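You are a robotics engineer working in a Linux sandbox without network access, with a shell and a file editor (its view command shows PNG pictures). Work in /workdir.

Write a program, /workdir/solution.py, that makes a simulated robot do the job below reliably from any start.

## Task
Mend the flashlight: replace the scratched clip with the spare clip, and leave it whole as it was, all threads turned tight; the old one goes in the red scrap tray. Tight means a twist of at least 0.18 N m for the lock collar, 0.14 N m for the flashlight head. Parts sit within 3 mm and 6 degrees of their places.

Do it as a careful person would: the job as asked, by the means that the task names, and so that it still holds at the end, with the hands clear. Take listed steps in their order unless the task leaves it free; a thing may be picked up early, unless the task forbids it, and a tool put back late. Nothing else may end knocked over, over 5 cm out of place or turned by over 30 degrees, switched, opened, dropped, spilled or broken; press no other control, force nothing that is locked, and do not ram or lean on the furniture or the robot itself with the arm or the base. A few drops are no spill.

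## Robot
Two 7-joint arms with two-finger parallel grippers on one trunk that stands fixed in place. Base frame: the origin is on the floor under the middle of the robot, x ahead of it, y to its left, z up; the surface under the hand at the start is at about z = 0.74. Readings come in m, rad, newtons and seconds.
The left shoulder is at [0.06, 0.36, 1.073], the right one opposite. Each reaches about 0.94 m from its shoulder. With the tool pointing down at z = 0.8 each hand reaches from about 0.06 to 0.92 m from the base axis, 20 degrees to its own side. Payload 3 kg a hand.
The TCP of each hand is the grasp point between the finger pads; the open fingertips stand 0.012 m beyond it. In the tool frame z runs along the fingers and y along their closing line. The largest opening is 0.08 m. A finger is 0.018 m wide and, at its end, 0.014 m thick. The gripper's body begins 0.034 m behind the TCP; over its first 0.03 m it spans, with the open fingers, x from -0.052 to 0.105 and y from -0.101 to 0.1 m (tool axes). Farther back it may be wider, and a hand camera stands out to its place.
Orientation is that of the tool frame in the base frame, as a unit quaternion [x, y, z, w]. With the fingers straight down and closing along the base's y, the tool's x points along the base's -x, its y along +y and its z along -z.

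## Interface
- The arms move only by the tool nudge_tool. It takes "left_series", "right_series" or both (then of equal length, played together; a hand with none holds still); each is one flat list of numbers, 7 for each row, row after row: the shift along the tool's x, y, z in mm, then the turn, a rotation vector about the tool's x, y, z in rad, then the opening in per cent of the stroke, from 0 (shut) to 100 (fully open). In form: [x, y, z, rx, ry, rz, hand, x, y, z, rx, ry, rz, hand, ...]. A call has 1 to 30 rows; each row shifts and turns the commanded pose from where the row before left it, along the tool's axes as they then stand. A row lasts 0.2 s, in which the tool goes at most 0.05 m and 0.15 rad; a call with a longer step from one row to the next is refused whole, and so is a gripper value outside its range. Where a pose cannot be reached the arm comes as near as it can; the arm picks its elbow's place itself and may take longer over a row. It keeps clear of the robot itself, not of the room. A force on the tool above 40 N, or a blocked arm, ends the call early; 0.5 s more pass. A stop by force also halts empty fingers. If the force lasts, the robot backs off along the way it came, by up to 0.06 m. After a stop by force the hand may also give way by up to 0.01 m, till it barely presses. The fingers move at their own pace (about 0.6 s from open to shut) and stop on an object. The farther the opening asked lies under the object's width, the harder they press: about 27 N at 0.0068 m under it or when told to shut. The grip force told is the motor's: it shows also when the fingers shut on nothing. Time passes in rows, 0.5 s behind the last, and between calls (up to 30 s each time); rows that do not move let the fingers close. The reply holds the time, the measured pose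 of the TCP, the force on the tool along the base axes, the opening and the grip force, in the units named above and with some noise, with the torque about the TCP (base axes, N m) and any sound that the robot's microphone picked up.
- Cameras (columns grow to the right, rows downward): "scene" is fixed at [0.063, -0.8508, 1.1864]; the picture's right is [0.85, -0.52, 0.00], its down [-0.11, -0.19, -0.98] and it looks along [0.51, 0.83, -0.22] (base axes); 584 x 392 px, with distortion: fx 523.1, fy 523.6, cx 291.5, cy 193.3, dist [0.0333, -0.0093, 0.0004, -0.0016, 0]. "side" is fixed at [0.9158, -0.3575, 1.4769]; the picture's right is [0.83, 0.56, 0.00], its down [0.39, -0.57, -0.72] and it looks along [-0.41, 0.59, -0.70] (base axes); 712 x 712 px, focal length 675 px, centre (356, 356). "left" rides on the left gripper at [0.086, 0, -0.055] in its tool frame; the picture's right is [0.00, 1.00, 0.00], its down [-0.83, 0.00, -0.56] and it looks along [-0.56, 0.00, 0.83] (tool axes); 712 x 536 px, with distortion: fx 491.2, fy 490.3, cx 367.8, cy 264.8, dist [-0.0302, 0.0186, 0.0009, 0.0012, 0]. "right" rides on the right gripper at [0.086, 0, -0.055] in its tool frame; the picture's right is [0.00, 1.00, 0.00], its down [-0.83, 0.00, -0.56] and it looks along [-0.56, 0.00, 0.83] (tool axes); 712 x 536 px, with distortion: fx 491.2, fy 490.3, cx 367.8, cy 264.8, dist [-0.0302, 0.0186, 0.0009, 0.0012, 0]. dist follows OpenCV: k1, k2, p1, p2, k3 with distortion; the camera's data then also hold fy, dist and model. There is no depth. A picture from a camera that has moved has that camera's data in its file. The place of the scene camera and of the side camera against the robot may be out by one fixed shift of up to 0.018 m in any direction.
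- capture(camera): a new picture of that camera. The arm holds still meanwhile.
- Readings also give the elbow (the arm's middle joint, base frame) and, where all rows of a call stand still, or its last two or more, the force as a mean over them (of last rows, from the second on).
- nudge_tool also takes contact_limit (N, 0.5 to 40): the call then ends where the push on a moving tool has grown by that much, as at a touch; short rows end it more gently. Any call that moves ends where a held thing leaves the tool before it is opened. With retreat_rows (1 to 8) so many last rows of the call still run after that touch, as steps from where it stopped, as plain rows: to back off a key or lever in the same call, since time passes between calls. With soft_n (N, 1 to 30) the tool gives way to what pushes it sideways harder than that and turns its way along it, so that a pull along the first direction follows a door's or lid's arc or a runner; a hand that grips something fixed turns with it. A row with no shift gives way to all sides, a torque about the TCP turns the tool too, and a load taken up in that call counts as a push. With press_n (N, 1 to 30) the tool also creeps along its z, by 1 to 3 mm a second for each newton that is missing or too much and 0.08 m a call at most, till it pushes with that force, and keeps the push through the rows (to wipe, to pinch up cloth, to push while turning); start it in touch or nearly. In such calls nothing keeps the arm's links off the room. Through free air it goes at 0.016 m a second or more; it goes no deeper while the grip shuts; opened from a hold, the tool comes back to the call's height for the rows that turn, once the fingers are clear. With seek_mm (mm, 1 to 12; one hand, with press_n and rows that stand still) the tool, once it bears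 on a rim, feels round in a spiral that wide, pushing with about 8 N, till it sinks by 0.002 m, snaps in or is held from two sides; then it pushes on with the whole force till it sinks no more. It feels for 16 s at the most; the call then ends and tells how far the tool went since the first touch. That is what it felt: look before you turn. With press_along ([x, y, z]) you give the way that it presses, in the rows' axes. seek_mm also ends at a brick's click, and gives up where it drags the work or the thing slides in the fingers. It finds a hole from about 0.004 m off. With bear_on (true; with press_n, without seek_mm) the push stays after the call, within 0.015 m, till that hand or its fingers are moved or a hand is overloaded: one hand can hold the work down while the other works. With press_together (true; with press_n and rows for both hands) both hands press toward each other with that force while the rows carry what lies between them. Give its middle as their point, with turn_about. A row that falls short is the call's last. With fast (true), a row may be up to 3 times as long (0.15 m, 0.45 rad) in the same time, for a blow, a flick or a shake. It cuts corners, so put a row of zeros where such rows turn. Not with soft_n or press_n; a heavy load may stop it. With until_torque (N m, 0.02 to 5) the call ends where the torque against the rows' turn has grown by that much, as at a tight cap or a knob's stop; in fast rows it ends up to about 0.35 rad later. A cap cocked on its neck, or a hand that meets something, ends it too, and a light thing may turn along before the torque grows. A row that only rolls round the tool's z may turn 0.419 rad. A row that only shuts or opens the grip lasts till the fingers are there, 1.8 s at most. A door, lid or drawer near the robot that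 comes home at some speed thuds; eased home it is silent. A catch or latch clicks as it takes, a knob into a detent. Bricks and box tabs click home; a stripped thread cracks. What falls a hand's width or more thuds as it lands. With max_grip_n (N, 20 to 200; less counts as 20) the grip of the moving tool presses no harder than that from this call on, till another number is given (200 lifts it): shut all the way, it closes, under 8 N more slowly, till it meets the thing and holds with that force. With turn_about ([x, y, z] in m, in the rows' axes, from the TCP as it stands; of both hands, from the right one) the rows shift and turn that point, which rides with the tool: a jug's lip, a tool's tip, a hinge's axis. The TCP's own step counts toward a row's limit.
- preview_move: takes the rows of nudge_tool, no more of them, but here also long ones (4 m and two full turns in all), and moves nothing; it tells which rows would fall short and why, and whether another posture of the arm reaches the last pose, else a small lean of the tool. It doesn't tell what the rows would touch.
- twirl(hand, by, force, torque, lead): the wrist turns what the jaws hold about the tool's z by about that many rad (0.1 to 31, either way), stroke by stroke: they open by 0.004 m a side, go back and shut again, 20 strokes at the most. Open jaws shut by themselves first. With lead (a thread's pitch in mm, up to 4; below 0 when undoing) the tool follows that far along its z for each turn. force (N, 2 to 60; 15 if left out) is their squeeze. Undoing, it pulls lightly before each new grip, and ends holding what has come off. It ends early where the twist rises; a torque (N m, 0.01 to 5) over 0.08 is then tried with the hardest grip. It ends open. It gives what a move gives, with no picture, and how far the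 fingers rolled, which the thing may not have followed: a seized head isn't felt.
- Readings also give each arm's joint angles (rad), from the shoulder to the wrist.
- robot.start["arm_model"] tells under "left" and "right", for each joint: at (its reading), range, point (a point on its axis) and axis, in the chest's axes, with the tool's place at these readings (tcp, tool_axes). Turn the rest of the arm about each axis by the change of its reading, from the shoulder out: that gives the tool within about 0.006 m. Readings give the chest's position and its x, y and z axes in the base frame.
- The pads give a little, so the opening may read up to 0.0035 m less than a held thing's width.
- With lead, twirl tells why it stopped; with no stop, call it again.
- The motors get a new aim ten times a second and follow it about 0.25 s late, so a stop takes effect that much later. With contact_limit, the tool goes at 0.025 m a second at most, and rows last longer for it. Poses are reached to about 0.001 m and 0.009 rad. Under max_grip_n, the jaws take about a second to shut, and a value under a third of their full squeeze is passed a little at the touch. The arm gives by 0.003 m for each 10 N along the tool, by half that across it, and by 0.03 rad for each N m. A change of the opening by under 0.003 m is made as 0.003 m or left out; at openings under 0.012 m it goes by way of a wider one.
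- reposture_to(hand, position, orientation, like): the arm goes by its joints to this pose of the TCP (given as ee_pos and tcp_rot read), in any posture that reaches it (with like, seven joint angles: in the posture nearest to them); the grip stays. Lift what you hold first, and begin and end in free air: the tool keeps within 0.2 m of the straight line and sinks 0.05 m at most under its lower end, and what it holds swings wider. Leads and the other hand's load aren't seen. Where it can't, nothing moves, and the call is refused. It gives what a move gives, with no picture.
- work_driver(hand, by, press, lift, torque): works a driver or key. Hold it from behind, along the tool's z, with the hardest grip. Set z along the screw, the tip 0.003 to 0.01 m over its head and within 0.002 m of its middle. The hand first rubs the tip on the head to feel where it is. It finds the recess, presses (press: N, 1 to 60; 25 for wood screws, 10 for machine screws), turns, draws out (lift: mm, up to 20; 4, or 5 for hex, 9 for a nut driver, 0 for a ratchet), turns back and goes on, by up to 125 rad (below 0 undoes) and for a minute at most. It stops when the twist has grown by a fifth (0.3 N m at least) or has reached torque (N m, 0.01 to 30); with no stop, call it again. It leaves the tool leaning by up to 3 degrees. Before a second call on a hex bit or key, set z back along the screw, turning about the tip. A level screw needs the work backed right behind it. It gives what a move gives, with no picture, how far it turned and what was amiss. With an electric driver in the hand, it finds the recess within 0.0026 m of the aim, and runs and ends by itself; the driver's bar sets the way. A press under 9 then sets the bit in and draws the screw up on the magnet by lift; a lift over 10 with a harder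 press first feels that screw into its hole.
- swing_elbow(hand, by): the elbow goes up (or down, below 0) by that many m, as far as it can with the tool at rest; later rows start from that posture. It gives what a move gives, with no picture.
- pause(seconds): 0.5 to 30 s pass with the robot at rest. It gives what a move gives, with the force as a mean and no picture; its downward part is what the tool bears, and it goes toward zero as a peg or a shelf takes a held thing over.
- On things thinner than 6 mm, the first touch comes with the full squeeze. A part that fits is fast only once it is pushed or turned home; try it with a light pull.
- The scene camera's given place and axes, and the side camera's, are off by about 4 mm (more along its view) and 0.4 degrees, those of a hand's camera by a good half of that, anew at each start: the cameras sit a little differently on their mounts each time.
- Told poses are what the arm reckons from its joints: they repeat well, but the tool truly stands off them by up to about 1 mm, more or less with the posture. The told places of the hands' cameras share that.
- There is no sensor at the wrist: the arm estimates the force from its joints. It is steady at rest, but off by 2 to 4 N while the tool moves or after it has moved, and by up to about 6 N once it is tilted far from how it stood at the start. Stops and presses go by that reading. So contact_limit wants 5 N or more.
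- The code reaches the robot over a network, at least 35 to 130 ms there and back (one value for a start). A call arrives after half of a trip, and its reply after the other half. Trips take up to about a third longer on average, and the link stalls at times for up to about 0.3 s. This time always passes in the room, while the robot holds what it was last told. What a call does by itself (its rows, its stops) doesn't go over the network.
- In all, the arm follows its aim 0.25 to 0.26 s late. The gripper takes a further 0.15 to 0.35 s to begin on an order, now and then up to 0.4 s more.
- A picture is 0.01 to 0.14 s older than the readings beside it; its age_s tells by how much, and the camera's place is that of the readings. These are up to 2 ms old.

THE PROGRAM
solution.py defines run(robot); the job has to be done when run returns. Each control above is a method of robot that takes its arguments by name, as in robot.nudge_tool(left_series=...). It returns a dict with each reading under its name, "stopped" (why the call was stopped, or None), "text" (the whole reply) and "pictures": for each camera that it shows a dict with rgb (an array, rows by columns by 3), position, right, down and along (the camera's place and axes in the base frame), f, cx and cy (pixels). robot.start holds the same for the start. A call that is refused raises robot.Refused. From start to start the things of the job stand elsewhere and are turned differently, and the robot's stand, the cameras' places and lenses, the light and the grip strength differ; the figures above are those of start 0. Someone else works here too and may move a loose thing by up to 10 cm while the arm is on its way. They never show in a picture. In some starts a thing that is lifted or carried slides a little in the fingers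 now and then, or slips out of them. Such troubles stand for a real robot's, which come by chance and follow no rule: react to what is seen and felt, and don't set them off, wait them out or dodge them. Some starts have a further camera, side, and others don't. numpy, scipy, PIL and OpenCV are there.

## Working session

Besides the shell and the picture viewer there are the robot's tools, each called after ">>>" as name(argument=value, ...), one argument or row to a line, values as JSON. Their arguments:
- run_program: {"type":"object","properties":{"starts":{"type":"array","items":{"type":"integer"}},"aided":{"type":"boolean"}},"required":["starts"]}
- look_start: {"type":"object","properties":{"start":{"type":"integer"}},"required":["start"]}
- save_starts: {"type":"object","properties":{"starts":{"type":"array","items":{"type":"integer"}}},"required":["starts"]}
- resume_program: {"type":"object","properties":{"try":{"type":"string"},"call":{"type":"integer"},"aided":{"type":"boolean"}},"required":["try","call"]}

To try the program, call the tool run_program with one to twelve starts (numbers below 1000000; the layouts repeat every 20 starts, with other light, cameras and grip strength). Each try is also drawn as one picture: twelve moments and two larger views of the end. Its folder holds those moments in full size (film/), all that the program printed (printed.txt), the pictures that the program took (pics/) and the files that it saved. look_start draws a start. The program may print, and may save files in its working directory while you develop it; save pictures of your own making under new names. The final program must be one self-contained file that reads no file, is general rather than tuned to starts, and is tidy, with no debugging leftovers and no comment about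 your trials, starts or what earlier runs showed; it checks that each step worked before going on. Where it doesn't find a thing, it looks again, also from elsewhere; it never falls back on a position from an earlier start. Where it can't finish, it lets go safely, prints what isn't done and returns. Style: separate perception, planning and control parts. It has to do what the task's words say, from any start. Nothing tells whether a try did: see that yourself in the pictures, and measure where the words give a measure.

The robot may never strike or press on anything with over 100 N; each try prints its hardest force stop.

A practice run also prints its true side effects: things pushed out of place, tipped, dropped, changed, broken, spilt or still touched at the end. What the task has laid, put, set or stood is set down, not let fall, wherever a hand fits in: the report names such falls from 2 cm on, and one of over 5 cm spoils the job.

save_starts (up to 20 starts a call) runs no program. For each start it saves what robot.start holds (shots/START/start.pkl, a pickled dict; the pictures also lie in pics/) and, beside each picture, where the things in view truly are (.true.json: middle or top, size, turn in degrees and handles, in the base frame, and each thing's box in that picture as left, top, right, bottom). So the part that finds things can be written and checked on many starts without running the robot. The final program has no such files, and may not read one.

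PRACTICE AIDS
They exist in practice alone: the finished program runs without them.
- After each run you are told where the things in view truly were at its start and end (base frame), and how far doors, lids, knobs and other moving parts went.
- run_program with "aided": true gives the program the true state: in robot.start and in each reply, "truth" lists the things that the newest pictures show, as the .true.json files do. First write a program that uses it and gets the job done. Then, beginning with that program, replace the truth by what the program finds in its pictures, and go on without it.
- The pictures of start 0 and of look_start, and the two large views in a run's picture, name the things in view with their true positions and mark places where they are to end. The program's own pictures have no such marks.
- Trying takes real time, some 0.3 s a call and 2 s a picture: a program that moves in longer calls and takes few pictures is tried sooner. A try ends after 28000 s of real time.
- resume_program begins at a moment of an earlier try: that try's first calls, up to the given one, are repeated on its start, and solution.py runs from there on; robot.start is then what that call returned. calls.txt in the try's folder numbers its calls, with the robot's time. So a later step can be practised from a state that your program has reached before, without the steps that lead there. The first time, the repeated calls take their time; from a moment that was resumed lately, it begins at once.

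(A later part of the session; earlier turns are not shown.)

```bash
cd /workdir; cat src/70_job.py
```

```text
# ======================================================================================
# Control: the job
# ======================================================================================

MOST_TROUBLES = 8
MOST_ACTIONS = 24
MID_STROKE_ROLL = -0.83
RUN_UP = 2.0
TIGHT_TWIST = 0.3
LEAST_TWIST = 0.22
NECK_AIMS = ((0, 0), (0.0012, 0), (-0.0012, 0), (0, 0.001), (0, -0.001))
FIRST_STATIONS = ((0, 0.57, 0.04), (0, 0.57, 0.35), (1, 0.57, -0.3), (1, 0.38, -0.1), (0, 0.38, 0.25))
SURVEY_STATIONS = ((-0.09, -0.03, 0), (-0.07, -0.2, 0), (-0.07, 0.12, 0), (-0.2, -0.03, 0),
                   (0, -0.16, 60), (0, 0.1, -60))


class Job:
    """Carries the parts about, checking each step and trying it again where it failed."""

    def __init__(self, robot):
        self.scene = Scene()
        self.arms = [Arm(robot, "left"), Arm(robot, "right")]
        self.arm = self.held = self.grasp = None
        self.sidestep = 0.0  # turns close looks, so that what failed is seen from elsewhere

    # ---- Moving and looking ----

    def travel(self, target):
        if self.scene.fixture is None:
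            waypoints = [raised(self.arm.tool, max(1.05 - self.arm.tool[2, 3], 0)), target]
        else:
            points = hand_points(self.arm.gap, self.held, self.grasp)
            waypoints = route(self.arm, target, points, surroundings(self.scene))
        self.arm.go(*waypoints, speed=0.12 if self.held else 0.2)

    def stand_aside(self):
        self.travel(tool_pose((0.4, 0.42 * self.arm.handedness, 1.12)))

    def use(self, arm):
        if arm is not self.arm:
            self.stand_aside()
            self.arm = arm
        if self.scene.fixture is not None and not arm.calibrated:
            self.calibrate()

    def look(self):
        view = self.arm.look()
        if self.held:
            self.held.where = view.tool @ inverse(self.grasp)
        return view

    def look_down_on(self, point, yaw, height=0.055, lean=0.0):
        roll = np.clip(wrist_roll(self.arm, tool_pose(point, yaw)), WRIST_RANGE[0] + 0.1, WRIST_RANGE[1] - 0.1)
        tool = tool_pose(point + height * UP, yaw_for_roll(self.arm, point, roll), lean)
        self.travel(viewpoint(self.arm, tool, point, surroundings(self.scene)))
        return self.look()

    def look_round(self, rise=0.0):
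        """Pictures of the flashlight from four sides."""
        summit = self.scene.summit()
        return [self.look_down_on(summit, yaw_for_roll(self.arm, summit, roll), height + rise)
                for roll, height in ((1.2, 0.07), (0, 0.035), (-1.2, 0.07), (-2.4, 0.035))]

    def overviews(self):
        """Pictures of the bench from high up, from one place after another."""
        for x, y, yaw in SURVEY_STATIONS:
            point = np.r_[self.scene.axis + (x, y), BENCH]
            yield self.look_down_on(point, np.radians(yaw), 0.375, -0.25)

    def find_flashlight(self):
        self.arm = self.arms[1]
        for index, x, y in FIRST_STATIONS:
            self.use(self.arms[index])
            self.travel(tool_pose((x, y, 1.12), 0, -0.25))
            view = self.look()
            fixture = find_fixture(view)
            if fixture is not None:
                self.scene.fixture = fixture
                self.scene.set_axis(fixture[:, 3])
                self.scene.update(view)
                self.arms.sort(key=lambda arm: distance(arm.shoulder, fixture[:3, 3]))
                self.use(self.arms[0])
                return
        raise Trouble("the flashlight was not found")

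    def calibrate(self):
        """Look at the flashlight from all round, to learn how the camera sits on the hand."""
        arm, scene = self.arm, self.scene
        for rise in (0.0, 0.02, 0.04):
            views = self.look_round(rise)
            crown, crown_pose = scene.crown()
            change, fixture, crown_pose, support = calibrate(views, scene.fixture, crown, crown_pose)
            if support > 0.65:
                arm.mount = arm.mount @ change
                for view in views:
                    view.camera = view.camera @ change
                scene.fixture = fixture
                scene.set_axis(crown_pose[:, 3])
                arm.calibrated = any(other.calibrated for other in self.arms)
                if not arm.calibrated and scene.measure_whole(views):
                    scene.note_homes()
                    arm.calibrated = True
                if arm.calibrated:
                    return
        raise Trouble("the flashlight could not be measured")

    def survey(self, *wanted):
        """Look over the bench from high up, from further places until all that is wanted is seen."""
        missing = set(wanted)
        for view in self.overviews():
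            missing -= set(self.scene.update(view))
            if not missing:
                return
        for part in missing - {TRAY}:
            self.lose(part)
        raise Trouble("the tray is not seen")

    def lose(self, part):
        part.place = "lost"
        raise Trouble(f"the {part.name} is not seen where it should be")

    def inspect(self, part, yaw):
        """Measure a part from close by, where it is believed to be."""
        scene = self.scene
        if part.place == "flashlight":
            if not scene.measure_seated(self.look_down_on(scene.summit(), yaw), part):
                self.lose(part)
            return
        summit = apply(part.where, part.body.points)[:, 2].max()
        for turn in (0, 0, 0.9, 0, -1.8, 0):
            view = self.look_down_on(np.array([*part.where[:2, 3], summit]), yaw + turn + self.sidestep)
            if not scene.find_part(view, part):
                self.lose(part)
            if part.place != "peg" or scene.measure_leg(view):
                return
            yaw = part_yaw(part.where)
        raise Trouble("the leg of the spare clip is not seen")

    def look_closely(self, part, point):
        """Whether a lost part lies near a point; seen from two sides, where the barrel is not in the way."""
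        reachable = [arm for arm in (self.arm, *self.arms) if distance(arm.shoulder[:2], point[:2]) < 0.86]
        if not reachable:
            return False
        self.use(reachable[0])
        roll = wrist_roll(self.arm, tool_pose(point, heading(self.scene.axis - point[:2])))
        yaws = [yaw_for_roll(self.arm, point, np.clip(roll, -2.2, 0.6) + self.sidestep + turn)
                for turn in (-0.75, 0.75)]
        return self.scene.find_fallen([self.look_down_on(point, yaw, 0.075) for yaw in yaws], part, point)

    def search(self, part):
        """Find a lost part: in the tray, on the barrel, on the peg, or wherever something looks like it."""
        scene = self.scene
        if part is scene.old and self.tray_is_filled():
            part.place, part.where = "tray", scene.tray @ resting(part.body, part.rests[0][0], TRAY_FLOOR - BENCH)
            return
        neck = np.r_[scene.axis, NECK_TOP]
        if scene.find_on_barrel(self.look_down_on(neck, part.home_yaw, 0.08), part):
            return
        tried = []
        for view in self.overviews():
            scene.update(view)
            if part is scene.spare and scene.find_on_peg(view):
                part.place = "peg"
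                return
            for point in [*scene.suspects(view, part)[:3], neck]:
                if all(distance(point, other) > 0.015 for other in tried):
                    tried.append(point)
                    if self.look_closely(part, point):
                        return
        raise Trouble(f"the {part.name} is nowhere to be seen")

    # ---- Taking ----

    def holds(self, part):
        return abs(self.arm.gap - part.width) < 0.004 and "left the tool" not in (self.arm.reading["stopped"] or "")

    def close_on(self, part, grasp, **options):
        """Come down round a part and shut the fingers on it; returns the grasp as it turned out."""
        arm, target = self.arm, part.where @ grasp
        arm.opening = part.width + 2 * FINGER_ROOM
        self.travel(raised(target, HOVER))
        if arm.lower(arm.tool[2, 3] - target[2, 3] - 0.003):
            raise Trouble(f"the fingers met something on their way to the {part.name}")
        for rise in (0, 0.0007, 0.0014, 0.0021):
            if rise:  # the fingertips caught on the wider ring underneath
                arm.set_fingers(part.width + 2 * FINGER_ROOM)
                arm.go(raised(target, rise + 0.003))
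            arm.go(raised(target, rise))
            arm.set_fingers(0, **options)
            if arm.gap < part.width + 0.0015:
                break
        if not self.holds(part):
            raise Trouble(f"the fingers did not close on the {part.name}")
        in_hand = inverse(arm.tool) @ part.where
        return inverse(shifted(in_hand, (0, -in_hand[1, 3], 0)))

    def take(self, part, goal):
        scene = self.scene
        self.survey(*([part] if part.place in ("peg", "bench") else []), *([TRAY] if goal == "tray" else []))
        if part is scene.top and part.place == "flashlight":
            return self.unscrew()
        for _ in range(3):
            arms = sorted(self.arms, key=lambda arm: arm is not self.arm)
            pick = plan_pick(arms, scene, part, goal)
            if pick is None:
                return self.shove(part, arms)
            arm, grasp = pick
            self.use(arm)
            if part.place == "astray":
                break
            expected = part.where
            self.inspect(part, part_yaw(expected) if part.place == "peg" else tool_yaw(expected @ grasp))
            if distance(part.where[:3, 3], expected[:3, 3]) < 0.01 and turn_between(part.where, expected) < 0.15:
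                break
        else:
            raise Trouble(f"the {part.name} keeps changing its place")
        grasp = self.close_on(part, grasp, max_grip_n=200)
        if part.place == "flashlight" and not self.comes_off(part):
            part.tips += 0.0005
            raise Trouble(f"the barrel rises with the {part.name}")
        clear = {"flashlight": NECK_TOP, "peg": PEG_SEAT + 0.007}.get(part.place, part.where[2, 3]) + 0.012
        self.held, self.grasp, part.place = part, grasp, "hand"
        arm.lift(clear - (arm.tool @ inverse(grasp))[2, 3])

    def shove(self, part, arms):
        """Push a part that lies too awkwardly to be taken; it has to be looked for afterwards."""
        if part.place not in ("bench", "astray"):
            raise Trouble(f"no hand can take the {part.name}")
        arm, start, end = plan_shove(arms, self.scene, part)
        self.use(arm)
        arm.set_fingers(0)
        self.travel(raised(start, HOVER))
        if arm.lower(arm.tool[2, 3] - start[2, 3]):
            raise Trouble(f"the fingers met something beside the {part.name}")
        arm.follow(path_between(arm, arm.tool, end, 0.005, 0.1), contact_limit=2 * TOUCH)
        part.place = "lost"
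        arm.retreat()
        arm.set_fingers(part.width + 2 * FINGER_ROOM)

    def comes_off(self, part):
        """Lift a part a little; if the loose barrel rises with it, set both down again."""
        before = self.look()
        self.arm.lift(0.008, speed=0.02)
        free = self.scene.barrel_stayed(before, self.look(), part)
        if not free:
            self.arm.lift(-0.008, speed=0.02)
        return free

    # ---- Putting ----

    def check_load(self):
        """Make sure that the part is still held, and see how it now sits in the fingers."""
        part = self.held
        if not self.holds(part):
            raise Trouble(f"the {part.name} slipped out")
        view = self.look()
        grasp, support = fit_grasp(view, part.details, self.grasp)
        if support > GOOD_FIT:
            self.grasp = grasp
            part.where = view.tool @ inverse(grasp)
        return view

    def set_down(self, where, short):
        """Lower the held part toward its place; tells whether it got there, or no more than short above."""
        arm, part, target = self.arm, self.held, where @ self.grasp
        touched = arm.lower(arm.tool[2, 3] - target[2, 3] + 0.006, creep=0.012)
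        if not self.holds(part):
            raise Trouble(f"the {part.name} slipped out")
        if not touched and tilt(where) < 0.1:
            raise Trouble(f"nothing bears the {part.name}")
        return arm.tool[2, 3] - target[2, 3] < short

    def let_go(self, place):
        arm, part = self.arm, self.held
        part.where, part.place = arm.tool @ inverse(self.grasp), place
        self.held = None
        arm.set_fingers(arm.gap + 2 * FINGER_ROOM)
        arm.lift(HOVER, speed=0.08)

    def choose_place(self, goal, options):
        where, _ = best_place(self.arm, self.scene, self.held, self.grasp, goal, options)
        if where is None:
            self.arm.missed += [place @ self.grasp for place, _ in options if goal == "flashlight"]
            raise Trouble(f"the hand finds no way to put the {self.held.name} on the {goal}")
        return where

    def hover_over(self, where, height):
        """Carry the held part over a place; returns a picture from there, or None if the part shifted."""
        grasp = self.grasp
        self.travel(raised(where @ grasp, height))
        view = self.check_load()
        return view if turn_between(grasp, self.grasp) < 0.08 else None

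    def put_on_bench(self, part):
        """A part that cannot be set down level will topple, and has to be looked for afterwards."""
        taken = []
        for _ in range(5):
            where = self.choose_place("bench", bench_places(self.scene, part, self.grasp, taken))
            view = self.hover_over(where, 0.06)
            if view is None:
                continue
            if is_bare(view, where[:2, 3], 0.028, self.scene.covers(), least_seen=0):
                self.travel(raised(where @ self.grasp, 0.04))
                if not self.set_down(where, short=0.006):
                    raise Trouble(f"the {part.name} met something above the bench")
                return self.let_go("bench" if tilt(where) < 0.1 else "lost")
            taken.append(where[:2, 3])
        raise Trouble("there is no free place on the bench")

    def put_in_tray(self, part):
        scene = self.scene
        for _ in range(5):
            expected = scene.tray
            where = self.choose_place("tray", tray_places(scene, part, self.grasp))
            view = self.hover_over(where, 0.09)
            if view is None:
                continue
            if not scene.find_tray(view):
                self.survey(TRAY)
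            elif distance(scene.tray[:2, 3], expected[:2, 3]) < 0.004:
                self.travel(raised(where @ self.grasp, 0.05))
                if not self.set_down(where, short=0.012):
                    raise Trouble(f"the {part.name} met something above the tray's floor")
                self.let_go("tray")
                return self.check_tray()
        raise Trouble("the tray keeps changing its place")

    def tray_is_filled(self):
        scene = self.scene
        views = (view for view in self.overviews() if TRAY in scene.update(view))
        return any(lies_in_tray(view, scene.tray, scene.covers()) for view in islice(views, 3))

    def check_tray(self):
        if not self.tray_is_filled():
            self.lose(self.scene.old)

    def put_on_flashlight(self, part):
        arm, scene = self.arm, self.scene
        where = self.choose_place("flashlight", flashlight_places(scene, part, self.grasp))
        hover = raised(where @ self.grasp, NECK_TOP - part.seat + 0.065)
        aside = -0.025 * np.sign(hover[:3, 1] @ (hover[:3, 3] - arm.shoulder)) * hover[:3, 1]
        self.travel(shifted(hover, aside))
        if not scene.measure_axis(self.check_load()):
            raise Trouble("the neck of the barrel is not seen")
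        where[:2, 3] = scene.axis
        self.thread_on(part, self.choose_place("flashlight", [(where, 0.0)]))
        yaw = tool_yaw(arm.tool)
        self.let_go("flashlight")
        self.inspect(part, yaw)

    def thread_on(self, part, seat):
        """Lower the held part over the neck; where it catches on the rim, aim a little to the side."""
        arm, over = self.arm, raised(seat, NECK_TOP - part.seat)
        arm.go(raised(over @ self.grasp, 0.065), raised(over @ self.grasp, 0.03), speed=0.08)
        if arm.lower(0.021):
            raise Trouble(f"the {part.name} met something above the neck")
        for offset in NECK_AIMS:
            self.check_load()
            aim = shifted(over @ self.grasp, rotation_about(tool_yaw(arm.tool) * UP) @ (*offset, 0))
            arm.line_up(aim)
            if self.set_down(raised(seat, THREAD_LENGTH if part is self.scene.top else 0), short=0.0025):
                return
            arm.lift(aim[2, 3] + 0.009 - arm.tool[2, 3])
        raise Trouble(f"the {part.name} does not go over the neck")

    # ---- The thread ----

    def grip_top(self, turn_in, **options):
        """Take the top with the wrist wound so that it can turn in by an angle, and from there half a turn out."""
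        top = self.scene.top
        roll = MID_STROKE_ROLL + self.arm.handedness * (turn_in - np.pi / 2)
        yaw = yaw_for_roll(self.arm, self.scene.axis, roll)
        self.inspect(top, yaw)
        self.close_on(top, tool_pose((top.tips + FINGERTIP) * UP, yaw - part_yaw(top.where)), **options)

    def regrip(self, angle, **options):
        """Let go of the top, roll the wrist by angle and take it again."""
        arm, top = self.arm, self.scene.top
        arm.set_fingers(top.width + 2 * FINGER_ROOM)
        if arm.roll(angle):
            raise Trouble("the wrist was stopped")
        arm.set_fingers(0, **options)
        if not self.holds(top):
            raise Trouble("the fingers did not close on the top")

    def turn_top(self, angle, **options):
        """Turn the top along its thread, inward for a positive angle; tells whether that was stopped."""
        return bool(angle and self.arm.roll(angle, THREAD_PITCH * angle / (2 * np.pi), **options))

    def unscrew(self):
        """Turn the top off its thread, stroke by stroke.

        Where the thread may only just have caught, a stroke begins with a run-up inward: turned
        straight back, the collar would stick and the head come off by itself.
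        """
        self.use(self.arms[0])
        arm, scene, top = self.arm, self.scene, self.scene.top
        is_home = top.where[2, 3] < top.seat + THREAD_LENGTH / 2
        plain_strokes = round(2 * THREAD_LENGTH / THREAD_PITCH) + 1 if is_home else 0
        run_ups = [0.0] * plain_strokes + [RUN_UP] * 8
        self.grip_top(run_ups[0], max_grip_n=200)
        for run_up, next_run_up in zip(run_ups, run_ups[1:]):
            if self.turn_top(run_up, until_torque=0.4) or self.turn_top(-np.pi):
                raise Trouble("the top does not turn")
            if next_run_up:
                top.where = upright(scene.axis, top.seat + THREAD_LENGTH, tool_yaw(arm.tool))
                grasp = tool_pose((arm.tool[2, 3] - top.where[2, 3]) * UP)
                if self.comes_off(top):
                    self.held, self.grasp, top.place = top, grasp, "hand"
                    return arm.lift(0.012)
            self.regrip(np.pi - next_run_up)
        raise Trouble("the top does not come off")

    def steady_twist(self):
        before = self.arm.twist
        self.arm.play([STILL])
        return (before + self.arm.twist) / 2

    def try_twist(self):
        """Creep on with the full grip, then let go: the twist that the top bore.

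        The reading's zero wanders as the arm moves, so only its drop on letting go is trusted.
        """
        arm = self.arm
        slack = arm.twist
        arm.set_fingers(0, max_grip_n=200)
        for _ in range(8):
            arm.roll(0.012)
            if arm.twist - slack > TIGHT_TWIST + 0.08:
                break
        loaded = self.steady_twist()
        arm.set_fingers(self.scene.top.width + 2 * FINGER_ROOM)
        return loaded - self.steady_twist()

    def tighten(self):
        """Tells whether the top is at the end of its thread and has borne the full twist there."""
        self.arm.set_fingers(self.scene.top.width + 2 * FINGER_ROOM)
        twists = [self.try_twist()]
        while len(twists) < 12 and np.mean(twists[-2:]) > 0.1:
            twists.append(self.try_twist())
            if len(twists) >= 3 and np.mean(twists[-3:]) > TIGHT_TWIST:
                return True
        return len(twists) == 12 and np.mean(twists[-6:]) > LEAST_TWIST

    def screw_on(self):
        """Tells whether the top got tight."""
        self.use(self.arms[0])
        arm, top = self.arm, self.scene.top
        self.grip_top(np.pi, max_grip_n=22)
        for _ in range(14):
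            start = tool_yaw(arm.tool)
            if self.turn_top(np.pi, until_torque=0.25) and self.tighten():
                arm.lift(HOVER)
                top.where = top.seated(self.scene.axis)
                return True
            self.regrip(-((start - tool_yaw(arm.tool) + 0.5) % (2 * np.pi) - 0.5), max_grip_n=22)
        arm.set_fingers(top.width + 2 * FINGER_ROOM)
        arm.lift(HOVER)
        return False

    # ---- Whole steps ----

    def arrived(self, part, goal):
        if part.place != goal or goal != "flashlight" or part is self.scene.top:
            return part.place == goal
        return abs(part.where[2, 3] - part.seat) < 0.002 and abs(part.askew - THREAD_DRAG) < np.radians(2.5)

    def back_off(self):
        """After a step that failed: note a part that is gone, and rise clear."""
        arm = self.arm
        if self.held and not self.holds(self.held):
            self.held.where = arm.tool @ inverse(self.grasp)
            self.held.place, self.held = "lost", None
        if not self.held:
            arm.set_fingers(min(max(arm.gap, 0.042) + 2 * FINGER_ROOM, 0.06))
        if arm.tool[2, 3] < 1.0:
            arm.retreat()

    def put(self, part, goal):
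        """Put the held part at its goal or, if this grasp does not allow that, on the bench."""
        scene = self.scene
        where, _ = best_place(self.arm, scene, part, self.grasp, goal, PLACES[goal](scene, part, self.grasp))
        if where is None or goal == "bench":
            self.put_on_bench(part)
        elif goal == "tray":
            self.put_in_tray(part)
        else:
            self.put_on_flashlight(part)

    def move(self, part, goal):
        """Do whatever brings a part nearer to its goal, until it is there."""
        troubles, troubled = 0, False
        for _ in range(MOST_ACTIONS):
            if self.arrived(part, goal):
                return
            self.sidestep = (0.0, 0.4, -0.4)[troubles % 3]
            try:
                if part.place == "lost":
                    self.search(part)
                elif part.place != "hand":
                    self.take(part, goal)
                else:
                    if troubled:
                        self.survey()
                    self.put(part, goal)
                troubled = False
            except Trouble as trouble:
                troubles, troubled = troubles + 1, True
                if troubles == MOST_TROUBLES:
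                    raise
                print(f"Trying again: {trouble}.")
                self.back_off()
                if part.place == "astray":
                    part.place = "lost"
        raise Trouble(f"the {part.name} could not be put on the {goal}")

    def is_closed(self):
        """Measure the flashlight from all round; tells whether the top is all the way down."""
        scene = self.scene
        if not any(scene.measure_whole(self.look_round(rise)) for rise in (0.0, 0.02, 0.04)):
            raise Trouble("the flashlight does not look as it should")
        return scene.top.where[2, 3] < scene.top.seat + THREAD_LENGTH / 2

    def close_up(self):
        """Screw the top tight; if its thread does not take, set it on anew."""
        for _ in range(4):
            try:
                if self.screw_on() and self.is_closed():
                    return
                self.move(self.scene.top, "bench")
            except Trouble as trouble:
                print(f"Trying again: {trouble}.")
                self.back_off()
            self.move(self.scene.top, "flashlight")
        raise Trouble("the flashlight does not close")

    def check_headings(self):
        for part in (self.scene.spare, self.scene.lanyard):
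            if abs(part.askew) > np.radians(6):
                raise Trouble(f"the {part.name} looks turned by {np.degrees(part.askew):.0f} degrees")

    def give_up(self):
        """Set down whatever is held, and take the hand away."""
        self.back_off()
        try:
            if self.held:
                self.survey()
                self.put_on_bench(self.held)
            self.stand_aside()
        except Trouble:
            if self.held:
                self.arm.lower(self.arm.tool[2, 3] - BENCH)
                self.held = None
            self.back_off()

    def steps(self):
        scene = self.scene
        return [
            ("find the flashlight", self.find_flashlight),
            ("take off the top", lambda: self.move(scene.top, "bench")),
            ("take off the lanyard ring", lambda: self.move(scene.lanyard, "bench")),
            ("take off the grip ring", lambda: self.move(scene.grip, "bench")),
            ("lay the scratched clip in the tray", lambda: self.move(scene.old, "tray")),
            ("fit the spare clip", lambda: self.move(scene.spare, "flashlight")),
            ("put back the grip ring", lambda: self.move(scene.grip, "flashlight")),
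            ("put back the lanyard ring", lambda: self.move(scene.lanyard, "flashlight")),
            ("put back the top", lambda: self.move(scene.top, "flashlight")),
            ("screw the top tight", self.close_up),
            ("see that the scratched clip is still in the tray", self.check_tray),
            ("see that clip and lanyard eye point as they did", self.check_headings),
        ]


def run(robot):
    job = Job(robot)
    steps = job.steps()
    for index, (_, step) in enumerate(steps):
        try:
            step()
        except (Trouble, robot.Refused) as trouble:
            job.give_up()
            print(f"Stopped: {trouble}. Not done: {'; '.join(name for name, _ in steps[index:])}.")
            return
    print("The flashlight is mended.")
```

>>> run_program(
  starts=[147,148,149,150,151,152,153,154,155,156,157,158],
)

```text
start 147: the program ran to its end; ended at 526 s after 336 calls; force stops 0; side effects: none; picture: runs/040_start147/film.png
truly, at the start (base frame, m): flashlight barrel middle [0.755, 0.12, 0.809], turned -90.0 degrees; spare clip middle [0.798, -0.049, 0.79], turned -82.0 degrees; grip ring middle [0.755, 0.12, 0.853], turned -90.0 degrees; lanyard ring middle [0.755, 0.115, 0.86], turned -90.0 degrees; lamp module middle [0.755, 0.12, 0.879], turned -90.0 degrees; lock collar middle [0.755, 0.12, 0.871], turned -90.0 degrees; flashlight head middle [0.755, 0.12, 0.887], turned -90.0 degrees; scratched clip middle [0.753, 0.12, 0.819], turned -90.0 degrees; red scrap tray top [0.66, -0.03, 0.744], turned -90.0 degrees; short ruler middle [0.857, -0.435, 0.826], turned -90.0 degrees
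truly, at the end (base frame, m): flashlight barrel middle [0.755, 0.12, 0.809], turned -91.0 degrees; spare clip middle [0.753, 0.12, 0.819], turned -95.0 degrees; grip ring middle [0.755, 0.12, 0.853], turned -96.0 degrees; lanyard ring middle [0.755, 0.116, 0.86], turned -89.0 degrees; lamp module middle [0.755, 0.12, 0.879], turned 23.0 degrees; lock collar middle [0.755, 0.12, 0.871], turned 26.0 degrees; flashlight head middle [0.755, 0.12, 0.887], turned 26.0 degrees; scratched clip middle [0.667, -0.03, 0.746], turned 90.0 degrees; red scrap tray top [0.66, -0.03, 0.744], turned -90.0 degrees; scrap tray middle [0.66, -0.03, 0.752], turned -90.0 degrees; clip peg middle [0.8, -0.049, 0.781], turned -82.0 degrees
The flashlight is mended.

start 148: the program ran to its end; ended at 504 s after 270 calls; force stops 0; side effects: none; picture: runs/040_start148/film.png
truly, at the start (base frame, m): flashlight barrel middle [0.755, 0.02, 0.809], turned -90.0 degrees; spare clip middle [0.796, -0.178, 0.79], turned -120.0 degrees; grip ring middle [0.755, 0.02, 0.853], turned -90.0 degrees; lanyard ring middle [0.755, 0.015, 0.86], turned -90.0 degrees; lamp module middle [0.755, 0.02, 0.879], turned -90.0 degrees; lock collar middle [0.755, 0.02, 0.871], turned -90.0 degrees; flashlight head middle [0.755, 0.02, 0.887], turned -90.0 degrees; scratched clip middle [0.753, 0.02, 0.819], turned -90.0 degrees; red scrap tray top [0.66, -0.13, 0.744], turned -90.0 degrees; scrap tray middle [0.66, -0.13, 0.752], turned -90.0 degrees; clip peg middle [0.798, -0.179, 0.781], turned -120.0 degrees
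truly, at the end (base frame, m): flashlight barrel middle [0.755, 0.02, 0.809], turned -91.0 degrees; spare clip middle [0.753, 0.02, 0.819], turned -90.0 degrees; grip ring middle [0.755, 0.02, 0.853], turned -91.0 degrees; lanyard ring middle [0.755, 0.015, 0.86], turned -90.0 degrees; lamp module middle [0.755, 0.019, 0.879], turned -169.0 degrees; lock collar middle [0.755, 0.02, 0.871], turned -168.0 degrees; flashlight head middle [0.755, 0.02, 0.887], turned -168.0 degrees; scratched clip middle [0.668, -0.129, 0.746], turned 90.0 degrees; red scrap tray top [0.661, -0.13, 0.744], turned -90.0 degrees; scrap tray middle [0.661, -0.13, 0.752], turned -90.0 degrees; clip peg middle [0.798, -0.179, 0.781], turned -120.0 degrees
The flashlight is mended.

start 149: the program ran to its end; ended at 475 s after 288 calls; force stops 0; side effects: none; picture: runs/040_start149/film.png
truly, at the start (base frame, m): flashlight barrel middle [0.755, 0.17, 0.809], turned -90.0 degrees; spare clip middle [0.836, 0.057, 0.79], turned -127.0 degrees; grip ring middle [0.755, 0.17, 0.853], turned -90.0 degrees; lanyard ring middle [0.755, 0.165, 0.86], turned -90.0 degrees; lamp module middle [0.755, 0.17, 0.879], turned -90.0 degrees; lock collar middle [0.755, 0.17, 0.871], turned -90.0 degrees; flashlight head middle [0.755, 0.17, 0.887], turned -90.0 degrees; scratched clip middle [0.753, 0.17, 0.819], turned -90.0 degrees; red scrap tray top [0.66, 0.02, 0.744], turned -90.0 degrees; scrap tray middle [0.66, 0.02, 0.752], turned -90.0 degrees; short ruler middle [0.857, -0.385, 0.826], turned -90.0 degrees
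truly, at the end (base frame, m): flashlight barrel middle [0.755, 0.17, 0.809], turned -91.0 degrees; spare clip middle [0.754, 0.169, 0.819], turned -90.0 degrees; grip ring middle [0.755, 0.169, 0.853], turned -91.0 degrees; lanyard ring middle [0.755, 0.164, 0.86], turned -90.0 degrees; lamp module middle [0.754, 0.17, 0.879], turned 41.0 degrees; lock collar middle [0.755, 0.17, 0.871], turned 42.0 degrees; flashlight head middle [0.755, 0.17, 0.887], turned 42.0 degrees; scratched clip middle [0.666, 0.021, 0.746], turned 90.0 degrees; red scrap tray top [0.662, 0.02, 0.744], turned -90.0 degrees; scrap tray middle [0.662, 0.02, 0.752], turned -90.0 degrees; clip peg middle [0.838, 0.056, 0.781], turned -127.0 degrees
The flashlight is mended.

start 150: the program ran to its end; ended at 494 s after 282 calls; force stops 0; side effects: none; picture: runs/040_start150/film.png
truly, at the start (base frame, m): flashlight barrel middle [0.755, 0.07, 0.809], turned -90.0 degrees; spare clip middle [0.81, -0.082, 0.79], turned -103.0 degrees; grip ring middle [0.755, 0.07, 0.853], turned -90.0 degrees; lanyard ring middle [0.755, 0.065, 0.86], turned -90.0 degrees; lamp module middle [0.755, 0.07, 0.879], turned -90.0 degrees; lock collar middle [0.755, 0.07, 0.871], turned -90.0 degrees; flashlight head middle [0.755, 0.07, 0.887], turned -90.0 degrees; scratched clip middle [0.753, 0.07, 0.819], turned -90.0 degrees; red scrap tray top [0.66, -0.08, 0.744], turned -90.0 degrees; scrap tray middle [0.66, -0.08, 0.752], turned -90.0 degrees
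truly, at the end (base frame, m): flashlight barrel middle [0.755, 0.07, 0.809], turned -91.0 degrees; spare clip middle [0.754, 0.07, 0.819], turned -87.0 degrees; grip ring middle [0.755, 0.071, 0.853], turned -90.0 degrees; lanyard ring middle [0.755, 0.065, 0.86], turned -90.0 degrees; lamp module middle [0.755, 0.07, 0.879], turned 32.0 degrees; lock collar middle [0.755, 0.07, 0.871], turned 32.0 degrees; flashlight head middle [0.755, 0.07, 0.887], turned 32.0 degrees; scratched clip middle [0.668, -0.08, 0.746], turned 90.0 degrees; red scrap tray top [0.661, -0.08, 0.744], turned -90.0 degrees; scrap tray middle [0.661, -0.08, 0.752], turned -90.0 degrees; clip peg middle [0.812, -0.082, 0.781], turned -103.0 degrees; leaflet middle [0.988, -0.004, 0.873], turned -84.0 degrees
The flashlight is mended.

start 151: the program ran to its end; ended at 474 s after 266 calls; force stops 0; side effects: none; picture: runs/040_start151/film.png
truly, at the start (base frame, m): flashlight barrel middle [0.705, 0.12, 0.809], turned -90.0 degrees; spare clip middle [0.787, -0.03, 0.79], turned -89.0 degrees; grip ring middle [0.705, 0.12, 0.853], turned -90.0 degrees; lanyard ring middle [0.705, 0.115, 0.86], turned -90.0 degrees; lamp module middle [0.705, 0.12, 0.879], turned -90.0 degrees; lock collar middle [0.705, 0.12, 0.871], turned -90.0 degrees; flashlight head middle [0.705, 0.12, 0.887], turned -90.0 degrees; scratched clip middle [0.703, 0.12, 0.819], turned -90.0 degrees; red scrap tray top [0.598, 0.119, 0.744], turned -151.0 degrees; scrap tray middle [0.598, 0.119, 0.752], turned -151.0 degrees
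truly, at the end (base frame, m): flashlight barrel middle [0.705, 0.12, 0.809], turned -90.0 degrees; spare clip middle [0.704, 0.12, 0.819], turned -89.0 degrees; grip ring middle [0.704, 0.12, 0.853], turned -88.0 degrees; lanyard ring middle [0.706, 0.115, 0.86], turned -89.0 degrees; lamp module middle [0.705, 0.12, 0.879], turned 36.0 degrees; lock collar middle [0.705, 0.12, 0.871], turned 35.0 degrees; flashlight head middle [0.705, 0.12, 0.887], turned 35.0 degrees; scratched clip middle [0.601, 0.112, 0.746], turned 30.0 degrees; red scrap tray top [0.598, 0.118, 0.744], turned -151.0 degrees; scrap tray middle [0.598, 0.118, 0.752], turned -151.0 degrees; clip peg middle [0.789, -0.03, 0.781], turned -89.0 degrees; leaflet middle [0.939, 0.097, 0.873], turned -91.0 degrees
The flashlight is mended.

start 152: the program ran to its end; ended at 472 s after 273 calls; force stops 0; side effects: none; picture: runs/040_start152/film.png
truly, at the start (base frame, m): flashlight barrel middle [0.655, 0.02, 0.809], turned -90.0 degrees; spare clip middle [0.72, -0.044, 0.79], turned -99.0 degrees; grip ring middle [0.655, 0.02, 0.853], turned -90.0 degrees; lanyard ring middle [0.655, 0.015, 0.86], turned -90.0 degrees; lamp module middle [0.655, 0.02, 0.879], turned -90.0 degrees; lock collar middle [0.655, 0.02, 0.871], turned -90.0 degrees; flashlight head middle [0.655, 0.02, 0.887], turned -90.0 degrees; scratched clip middle [0.653, 0.02, 0.819], turned -90.0 degrees; red scrap tray top [0.611, -0.13, 0.744], turned -8.0 degrees; scrap tray middle [0.611, -0.13, 0.752], turned -8.0 degrees
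truly, at the end (base frame, m): flashlight barrel middle [0.655, 0.02, 0.809], turned -91.0 degrees; spare clip middle [0.654, 0.019, 0.819], turned -89.0 degrees; grip ring middle [0.656, 0.02, 0.853], turned -92.0 degrees; lanyard ring middle [0.655, 0.014, 0.86], turned -90.0 degrees; lamp module middle [0.655, 0.02, 0.879], turned 39.0 degrees; lock collar middle [0.655, 0.02, 0.871], turned 38.0 degrees; flashlight head middle [0.655, 0.02, 0.887], turned 38.0 degrees; scratched clip middle [0.614, -0.123, 0.746], turned 166.0 degrees; red scrap tray top [0.611, -0.129, 0.744], turned -8.0 degrees; clip peg middle [0.722, -0.044, 0.781], turned -99.0 degrees; scrap tray middle [0.611, -0.129, 0.752], turned -8.0 degrees
The flashlight is mended.

start 153: the program ran to its end; ended at 499 s after 305 calls; force stops 0; side effects: none; picture: runs/040_start153/film.png
truly, at the start (base frame, m): flashlight barrel middle [0.755, 0.02, 0.809], turned -90.0 degrees; spare clip middle [0.861, -0.119, 0.79], turned -127.0 degrees; grip ring middle [0.755, 0.02, 0.853], turned -90.0 degrees; lanyard ring middle [0.755, 0.015, 0.86], turned -90.0 degrees; lamp module middle [0.755, 0.02, 0.879], turned -90.0 degrees; lock collar middle [0.755, 0.02, 0.871], turned -90.0 degrees; flashlight head middle [0.755, 0.02, 0.887], turned -90.0 degrees; scratched clip middle [0.753, 0.02, 0.819], turned -90.0 degrees; red scrap tray top [0.716, -0.144, 0.744], turned -99.0 degrees
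truly, at the end (base frame, m): flashlight barrel middle [0.755, 0.02, 0.809], turned -91.0 degrees; spare clip middle [0.753, 0.02, 0.819], turned -90.0 degrees; grip ring middle [0.755, 0.019, 0.853], turned -91.0 degrees; lanyard ring middle [0.755, 0.015, 0.86], turned -91.0 degrees; lamp module middle [0.755, 0.02, 0.879], turned 48.0 degrees; lock collar middle [0.755, 0.02, 0.871], turned 48.0 degrees; flashlight head middle [0.755, 0.02, 0.887], turned 48.0 degrees; scratched clip middle [0.725, -0.145, 0.746], turned 90.0 degrees; red scrap tray top [0.718, -0.144, 0.744], turned -99.0 degrees; scrap tray middle [0.718, -0.144, 0.752], turned -99.0 degrees; clip peg middle [0.862, -0.121, 0.781], turned -127.0 degrees
The flashlight is mended.

start 154: the program ran to its end; ended at 500 s after 294 calls; force stops 0; side effects: none; picture: runs/040_start154/film.png
truly, at the start (base frame, m): flashlight barrel middle [0.755, 0.07, 0.809], turned -90.0 degrees; spare clip middle [0.707, -0.156, 0.79], turned -96.0 degrees; grip ring middle [0.755, 0.07, 0.853], turned -90.0 degrees; lanyard ring middle [0.755, 0.065, 0.86], turned -90.0 degrees; lamp module middle [0.755, 0.07, 0.879], turned -90.0 degrees; lock collar middle [0.755, 0.07, 0.871], turned -90.0 degrees; flashlight head middle [0.755, 0.07, 0.887], turned -90.0 degrees; scratched clip middle [0.753, 0.07, 0.819], turned -90.0 degrees; red scrap tray top [0.681, -0.028, 0.744], turned -126.0 degrees; clip peg middle [0.709, -0.156, 0.781], turned -96.0 degrees; scrap tray middle [0.681, -0.028, 0.752], turned -126.0 degrees
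truly, at the end (base frame, m): flashlight barrel middle [0.755, 0.07, 0.809], turned -91.0 degrees; spare clip middle [0.753, 0.07, 0.819], turned -91.0 degrees; grip ring middle [0.755, 0.069, 0.853], turned -91.0 degrees; lanyard ring middle [0.755, 0.065, 0.86], turned -90.0 degrees; lamp module middle [0.755, 0.069, 0.879], turned 28.0 degrees; lock collar middle [0.755, 0.07, 0.871], turned 29.0 degrees; flashlight head middle [0.755, 0.07, 0.887], turned 29.0 degrees; scratched clip middle [0.687, -0.031, 0.746], turned 60.0 degrees; red scrap tray top [0.681, -0.028, 0.744], turned -126.0 degrees; scrap tray middle [0.681, -0.028, 0.752], turned -126.0 degrees; clip peg middle [0.709, -0.156, 0.781], turned -96.0 degrees; leaflet middle [0.989, 0.037, 0.873], turned -89.0 degrees
The flashlight is mended.

start 155: the program ran to its end; ended at 444 s after 213 calls; force stops 0; side effects: none; picture: runs/040_start155/film.png
truly, at the start (base frame, m): flashlight barrel middle [0.755, 0.07, 0.809], turned -90.0 degrees; spare clip middle [0.794, -0.058, 0.79], turned -51.0 degrees; grip ring middle [0.755, 0.07, 0.853], turned -90.0 degrees; lanyard ring middle [0.755, 0.065, 0.86], turned -90.0 degrees; lamp module middle [0.755, 0.07, 0.879], turned -90.0 degrees; lock collar middle [0.755, 0.07, 0.871], turned -90.0 degrees; flashlight head middle [0.755, 0.07, 0.887], turned -90.0 degrees; scratched clip middle [0.753, 0.07, 0.819], turned -90.0 degrees; red scrap tray top [0.686, -0.044, 0.744], turned -92.0 degrees; scrap tray middle [0.686, -0.044, 0.752], turned -92.0 degrees; clip peg middle [0.795, -0.057, 0.781], turned -51.0 degrees
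truly, at the end (base frame, m): flashlight barrel middle [0.755, 0.07, 0.809], turned -89.0 degrees; spare clip middle [0.765, -0.019, 0.759], turned -78.0 degrees; grip ring middle [0.705, 0.253, 0.744], turned -89.0 degrees; lanyard ring middle [0.799, 0.222, 0.743], turned -92.0 degrees; lamp module middle [0.659, 0.165, 0.756], turned 71.0 degrees; lock collar middle [0.659, 0.165, 0.748], turned 71.0 degrees; flashlight head middle [0.659, 0.165, 0.765], turned 71.0 degrees; scratched clip middle [0.693, -0.043, 0.746], turned 90.0 degrees; red scrap tray top [0.686, -0.044, 0.744], turned -92.0 degrees
Trying again: the right arm was stopped: stopped in row 8 (right hand): the held thing left the tool; the commanded pose is now the measured one.
Trying again: no hand can get at the spare clip.
Trying again: no hand can get at the spare clip.
Trying again: no hand can get at the spare clip.
Trying again: no hand can get at the spare clip.
Trying again: no hand can get at the spare clip.
Trying again: no hand can get at the spare clip.
Stopped: no hand can get at the spare clip. Not done: fit the spare clip; put back the grip ring; put back the lanyard ring; put back the top; screw the top tight; see that the scratched clip is still in the tray; see that clip and lanyard eye point as they did.

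start 156: the program ran to its end; ended at 556 s after 376 calls; force stops 0; side effects: none; picture: runs/040_start156/film.png
truly, at the start (base frame, m): flashlight barrel middle [0.755, 0.07, 0.809], turned -90.0 degrees; spare clip middle [0.759, -0.143, 0.79], turned -75.0 degrees; grip ring middle [0.755, 0.07, 0.853], turned -90.0 degrees; lanyard ring middle [0.755, 0.065, 0.86], turned -90.0 degrees; lamp module middle [0.755, 0.07, 0.879], turned -90.0 degrees; lock collar middle [0.755, 0.07, 0.871], turned -90.0 degrees; flashlight head middle [0.755, 0.07, 0.887], turned -90.0 degrees; scratched clip middle [0.753, 0.07, 0.819], turned -90.0 degrees; red scrap tray top [0.66, -0.08, 0.744], turned -90.0 degrees; scrap tray middle [0.66, -0.08, 0.752], turned -90.0 degrees; clip peg middle [0.761, -0.143, 0.781], turned -75.0 degrees
truly, at the end (base frame, m): flashlight barrel middle [0.755, 0.07, 0.809], turned -90.0 degrees; spare clip middle [0.753, 0.07, 0.819], turned -88.0 degrees; grip ring middle [0.755, 0.07, 0.853], turned -89.0 degrees; lanyard ring middle [0.755, 0.065, 0.86], turned -89.0 degrees; lamp module middle [0.755, 0.07, 0.879], turned 51.0 degrees; lock collar middle [0.755, 0.07, 0.871], turned 52.0 degrees; flashlight head middle [0.755, 0.07, 0.887], turned 52.0 degrees; scratched clip middle [0.669, -0.08, 0.746], turned 90.0 degrees; red scrap tray top [0.662, -0.08, 0.744], turned -90.0 degrees; scrap tray middle [0.662, -0.08, 0.752], turned -90.0 degrees; clip peg middle [0.761, -0.143, 0.781], turned -75.0 degrees; leaflet middle [1.004, 0.044, 0.873], turned -102.0 degrees
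The flashlight is mended.

start 157: the program ran to its end; ended at 497 s after 306 calls; force stops 0; side effects: none; picture: runs/040_start157/film.png
truly, at the start (base frame, m): flashlight barrel middle [0.705, -0.03, 0.809], turned -90.0 degrees; spare clip middle [0.77, -0.19, 0.79], turned -108.0 degrees; grip ring middle [0.705, -0.03, 0.853], turned -90.0 degrees; lanyard ring middle [0.705, -0.035, 0.86], turned -90.0 degrees; lamp module middle [0.705, -0.03, 0.879], turned -90.0 degrees; lock collar middle [0.705, -0.03, 0.871], turned -90.0 degrees; flashlight head middle [0.705, -0.03, 0.887], turned -90.0 degrees; scratched clip middle [0.703, -0.03, 0.819], turned -90.0 degrees; red scrap tray top [0.791, 0.016, 0.744], turned 105.0 degrees
truly, at the end (base frame, m): flashlight barrel middle [0.705, -0.03, 0.809], turned -90.0 degrees; spare clip middle [0.704, -0.03, 0.819], turned -90.0 degrees; grip ring middle [0.705, -0.029, 0.853], turned -89.0 degrees; lanyard ring middle [0.705, -0.035, 0.86], turned -91.0 degrees; lamp module middle [0.706, -0.03, 0.879], turned -118.0 degrees; lock collar middle [0.705, -0.03, 0.871], turned -120.0 degrees; flashlight head middle [0.705, -0.03, 0.887], turned -120.0 degrees; scratched clip middle [0.801, 0.018, 0.746], turned 105.0 degrees; red scrap tray top [0.794, 0.017, 0.744], turned 105.0 degrees; clip peg middle [0.772, -0.19, 0.781], turned -108.0 degrees; scrap tray middle [0.794, 0.017, 0.752], turned 105.0 degrees
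The flashlight is mended.

start 158: the program ran to its end; ended at 507 s after 313 calls; force stops 0; side effects: none; picture: runs/040_start158/film.png
truly, at the start (base frame, m): flashlight barrel middle [0.755, 0.07, 0.809], turned -90.0 degrees; spare clip middle [0.833, -0.058, 0.79], turned -127.0 degrees; grip ring middle [0.755, 0.07, 0.853], turned -90.0 degrees; lanyard ring middle [0.755, 0.065, 0.86], turned -90.0 degrees; lamp module middle [0.755, 0.07, 0.879], turned -90.0 degrees; lock collar middle [0.755, 0.07, 0.871], turned -90.0 degrees; flashlight head middle [0.755, 0.07, 0.887], turned -90.0 degrees; scratched clip middle [0.753, 0.07, 0.819], turned -90.0 degrees; red scrap tray top [0.66, -0.08, 0.744], turned -90.0 degrees; scrap tray middle [0.66, -0.08, 0.752], turned -90.0 degrees
truly, at the end (base frame, m): flashlight barrel middle [0.755, 0.07, 0.809], turned -91.0 degrees; spare clip middle [0.753, 0.069, 0.819], turned -91.0 degrees; grip ring middle [0.754, 0.07, 0.853], turned -91.0 degrees; lanyard ring middle [0.754, 0.065, 0.86], turned -91.0 degrees; lamp module middle [0.755, 0.07, 0.879], turned 34.0 degrees; lock collar middle [0.755, 0.07, 0.871], turned 32.0 degrees; flashlight head middle [0.755, 0.07, 0.887], turned 32.0 degrees; scratched clip middle [0.666, -0.079, 0.748], turned 90.0 degrees; red scrap tray top [0.661, -0.08, 0.744], turned -90.0 degrees; scrap tray middle [0.661, -0.08, 0.752], turned -90.0 degrees; clip peg middle [0.835, -0.059, 0.781], turned -127.0 degrees
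The flashlight is mended.
```

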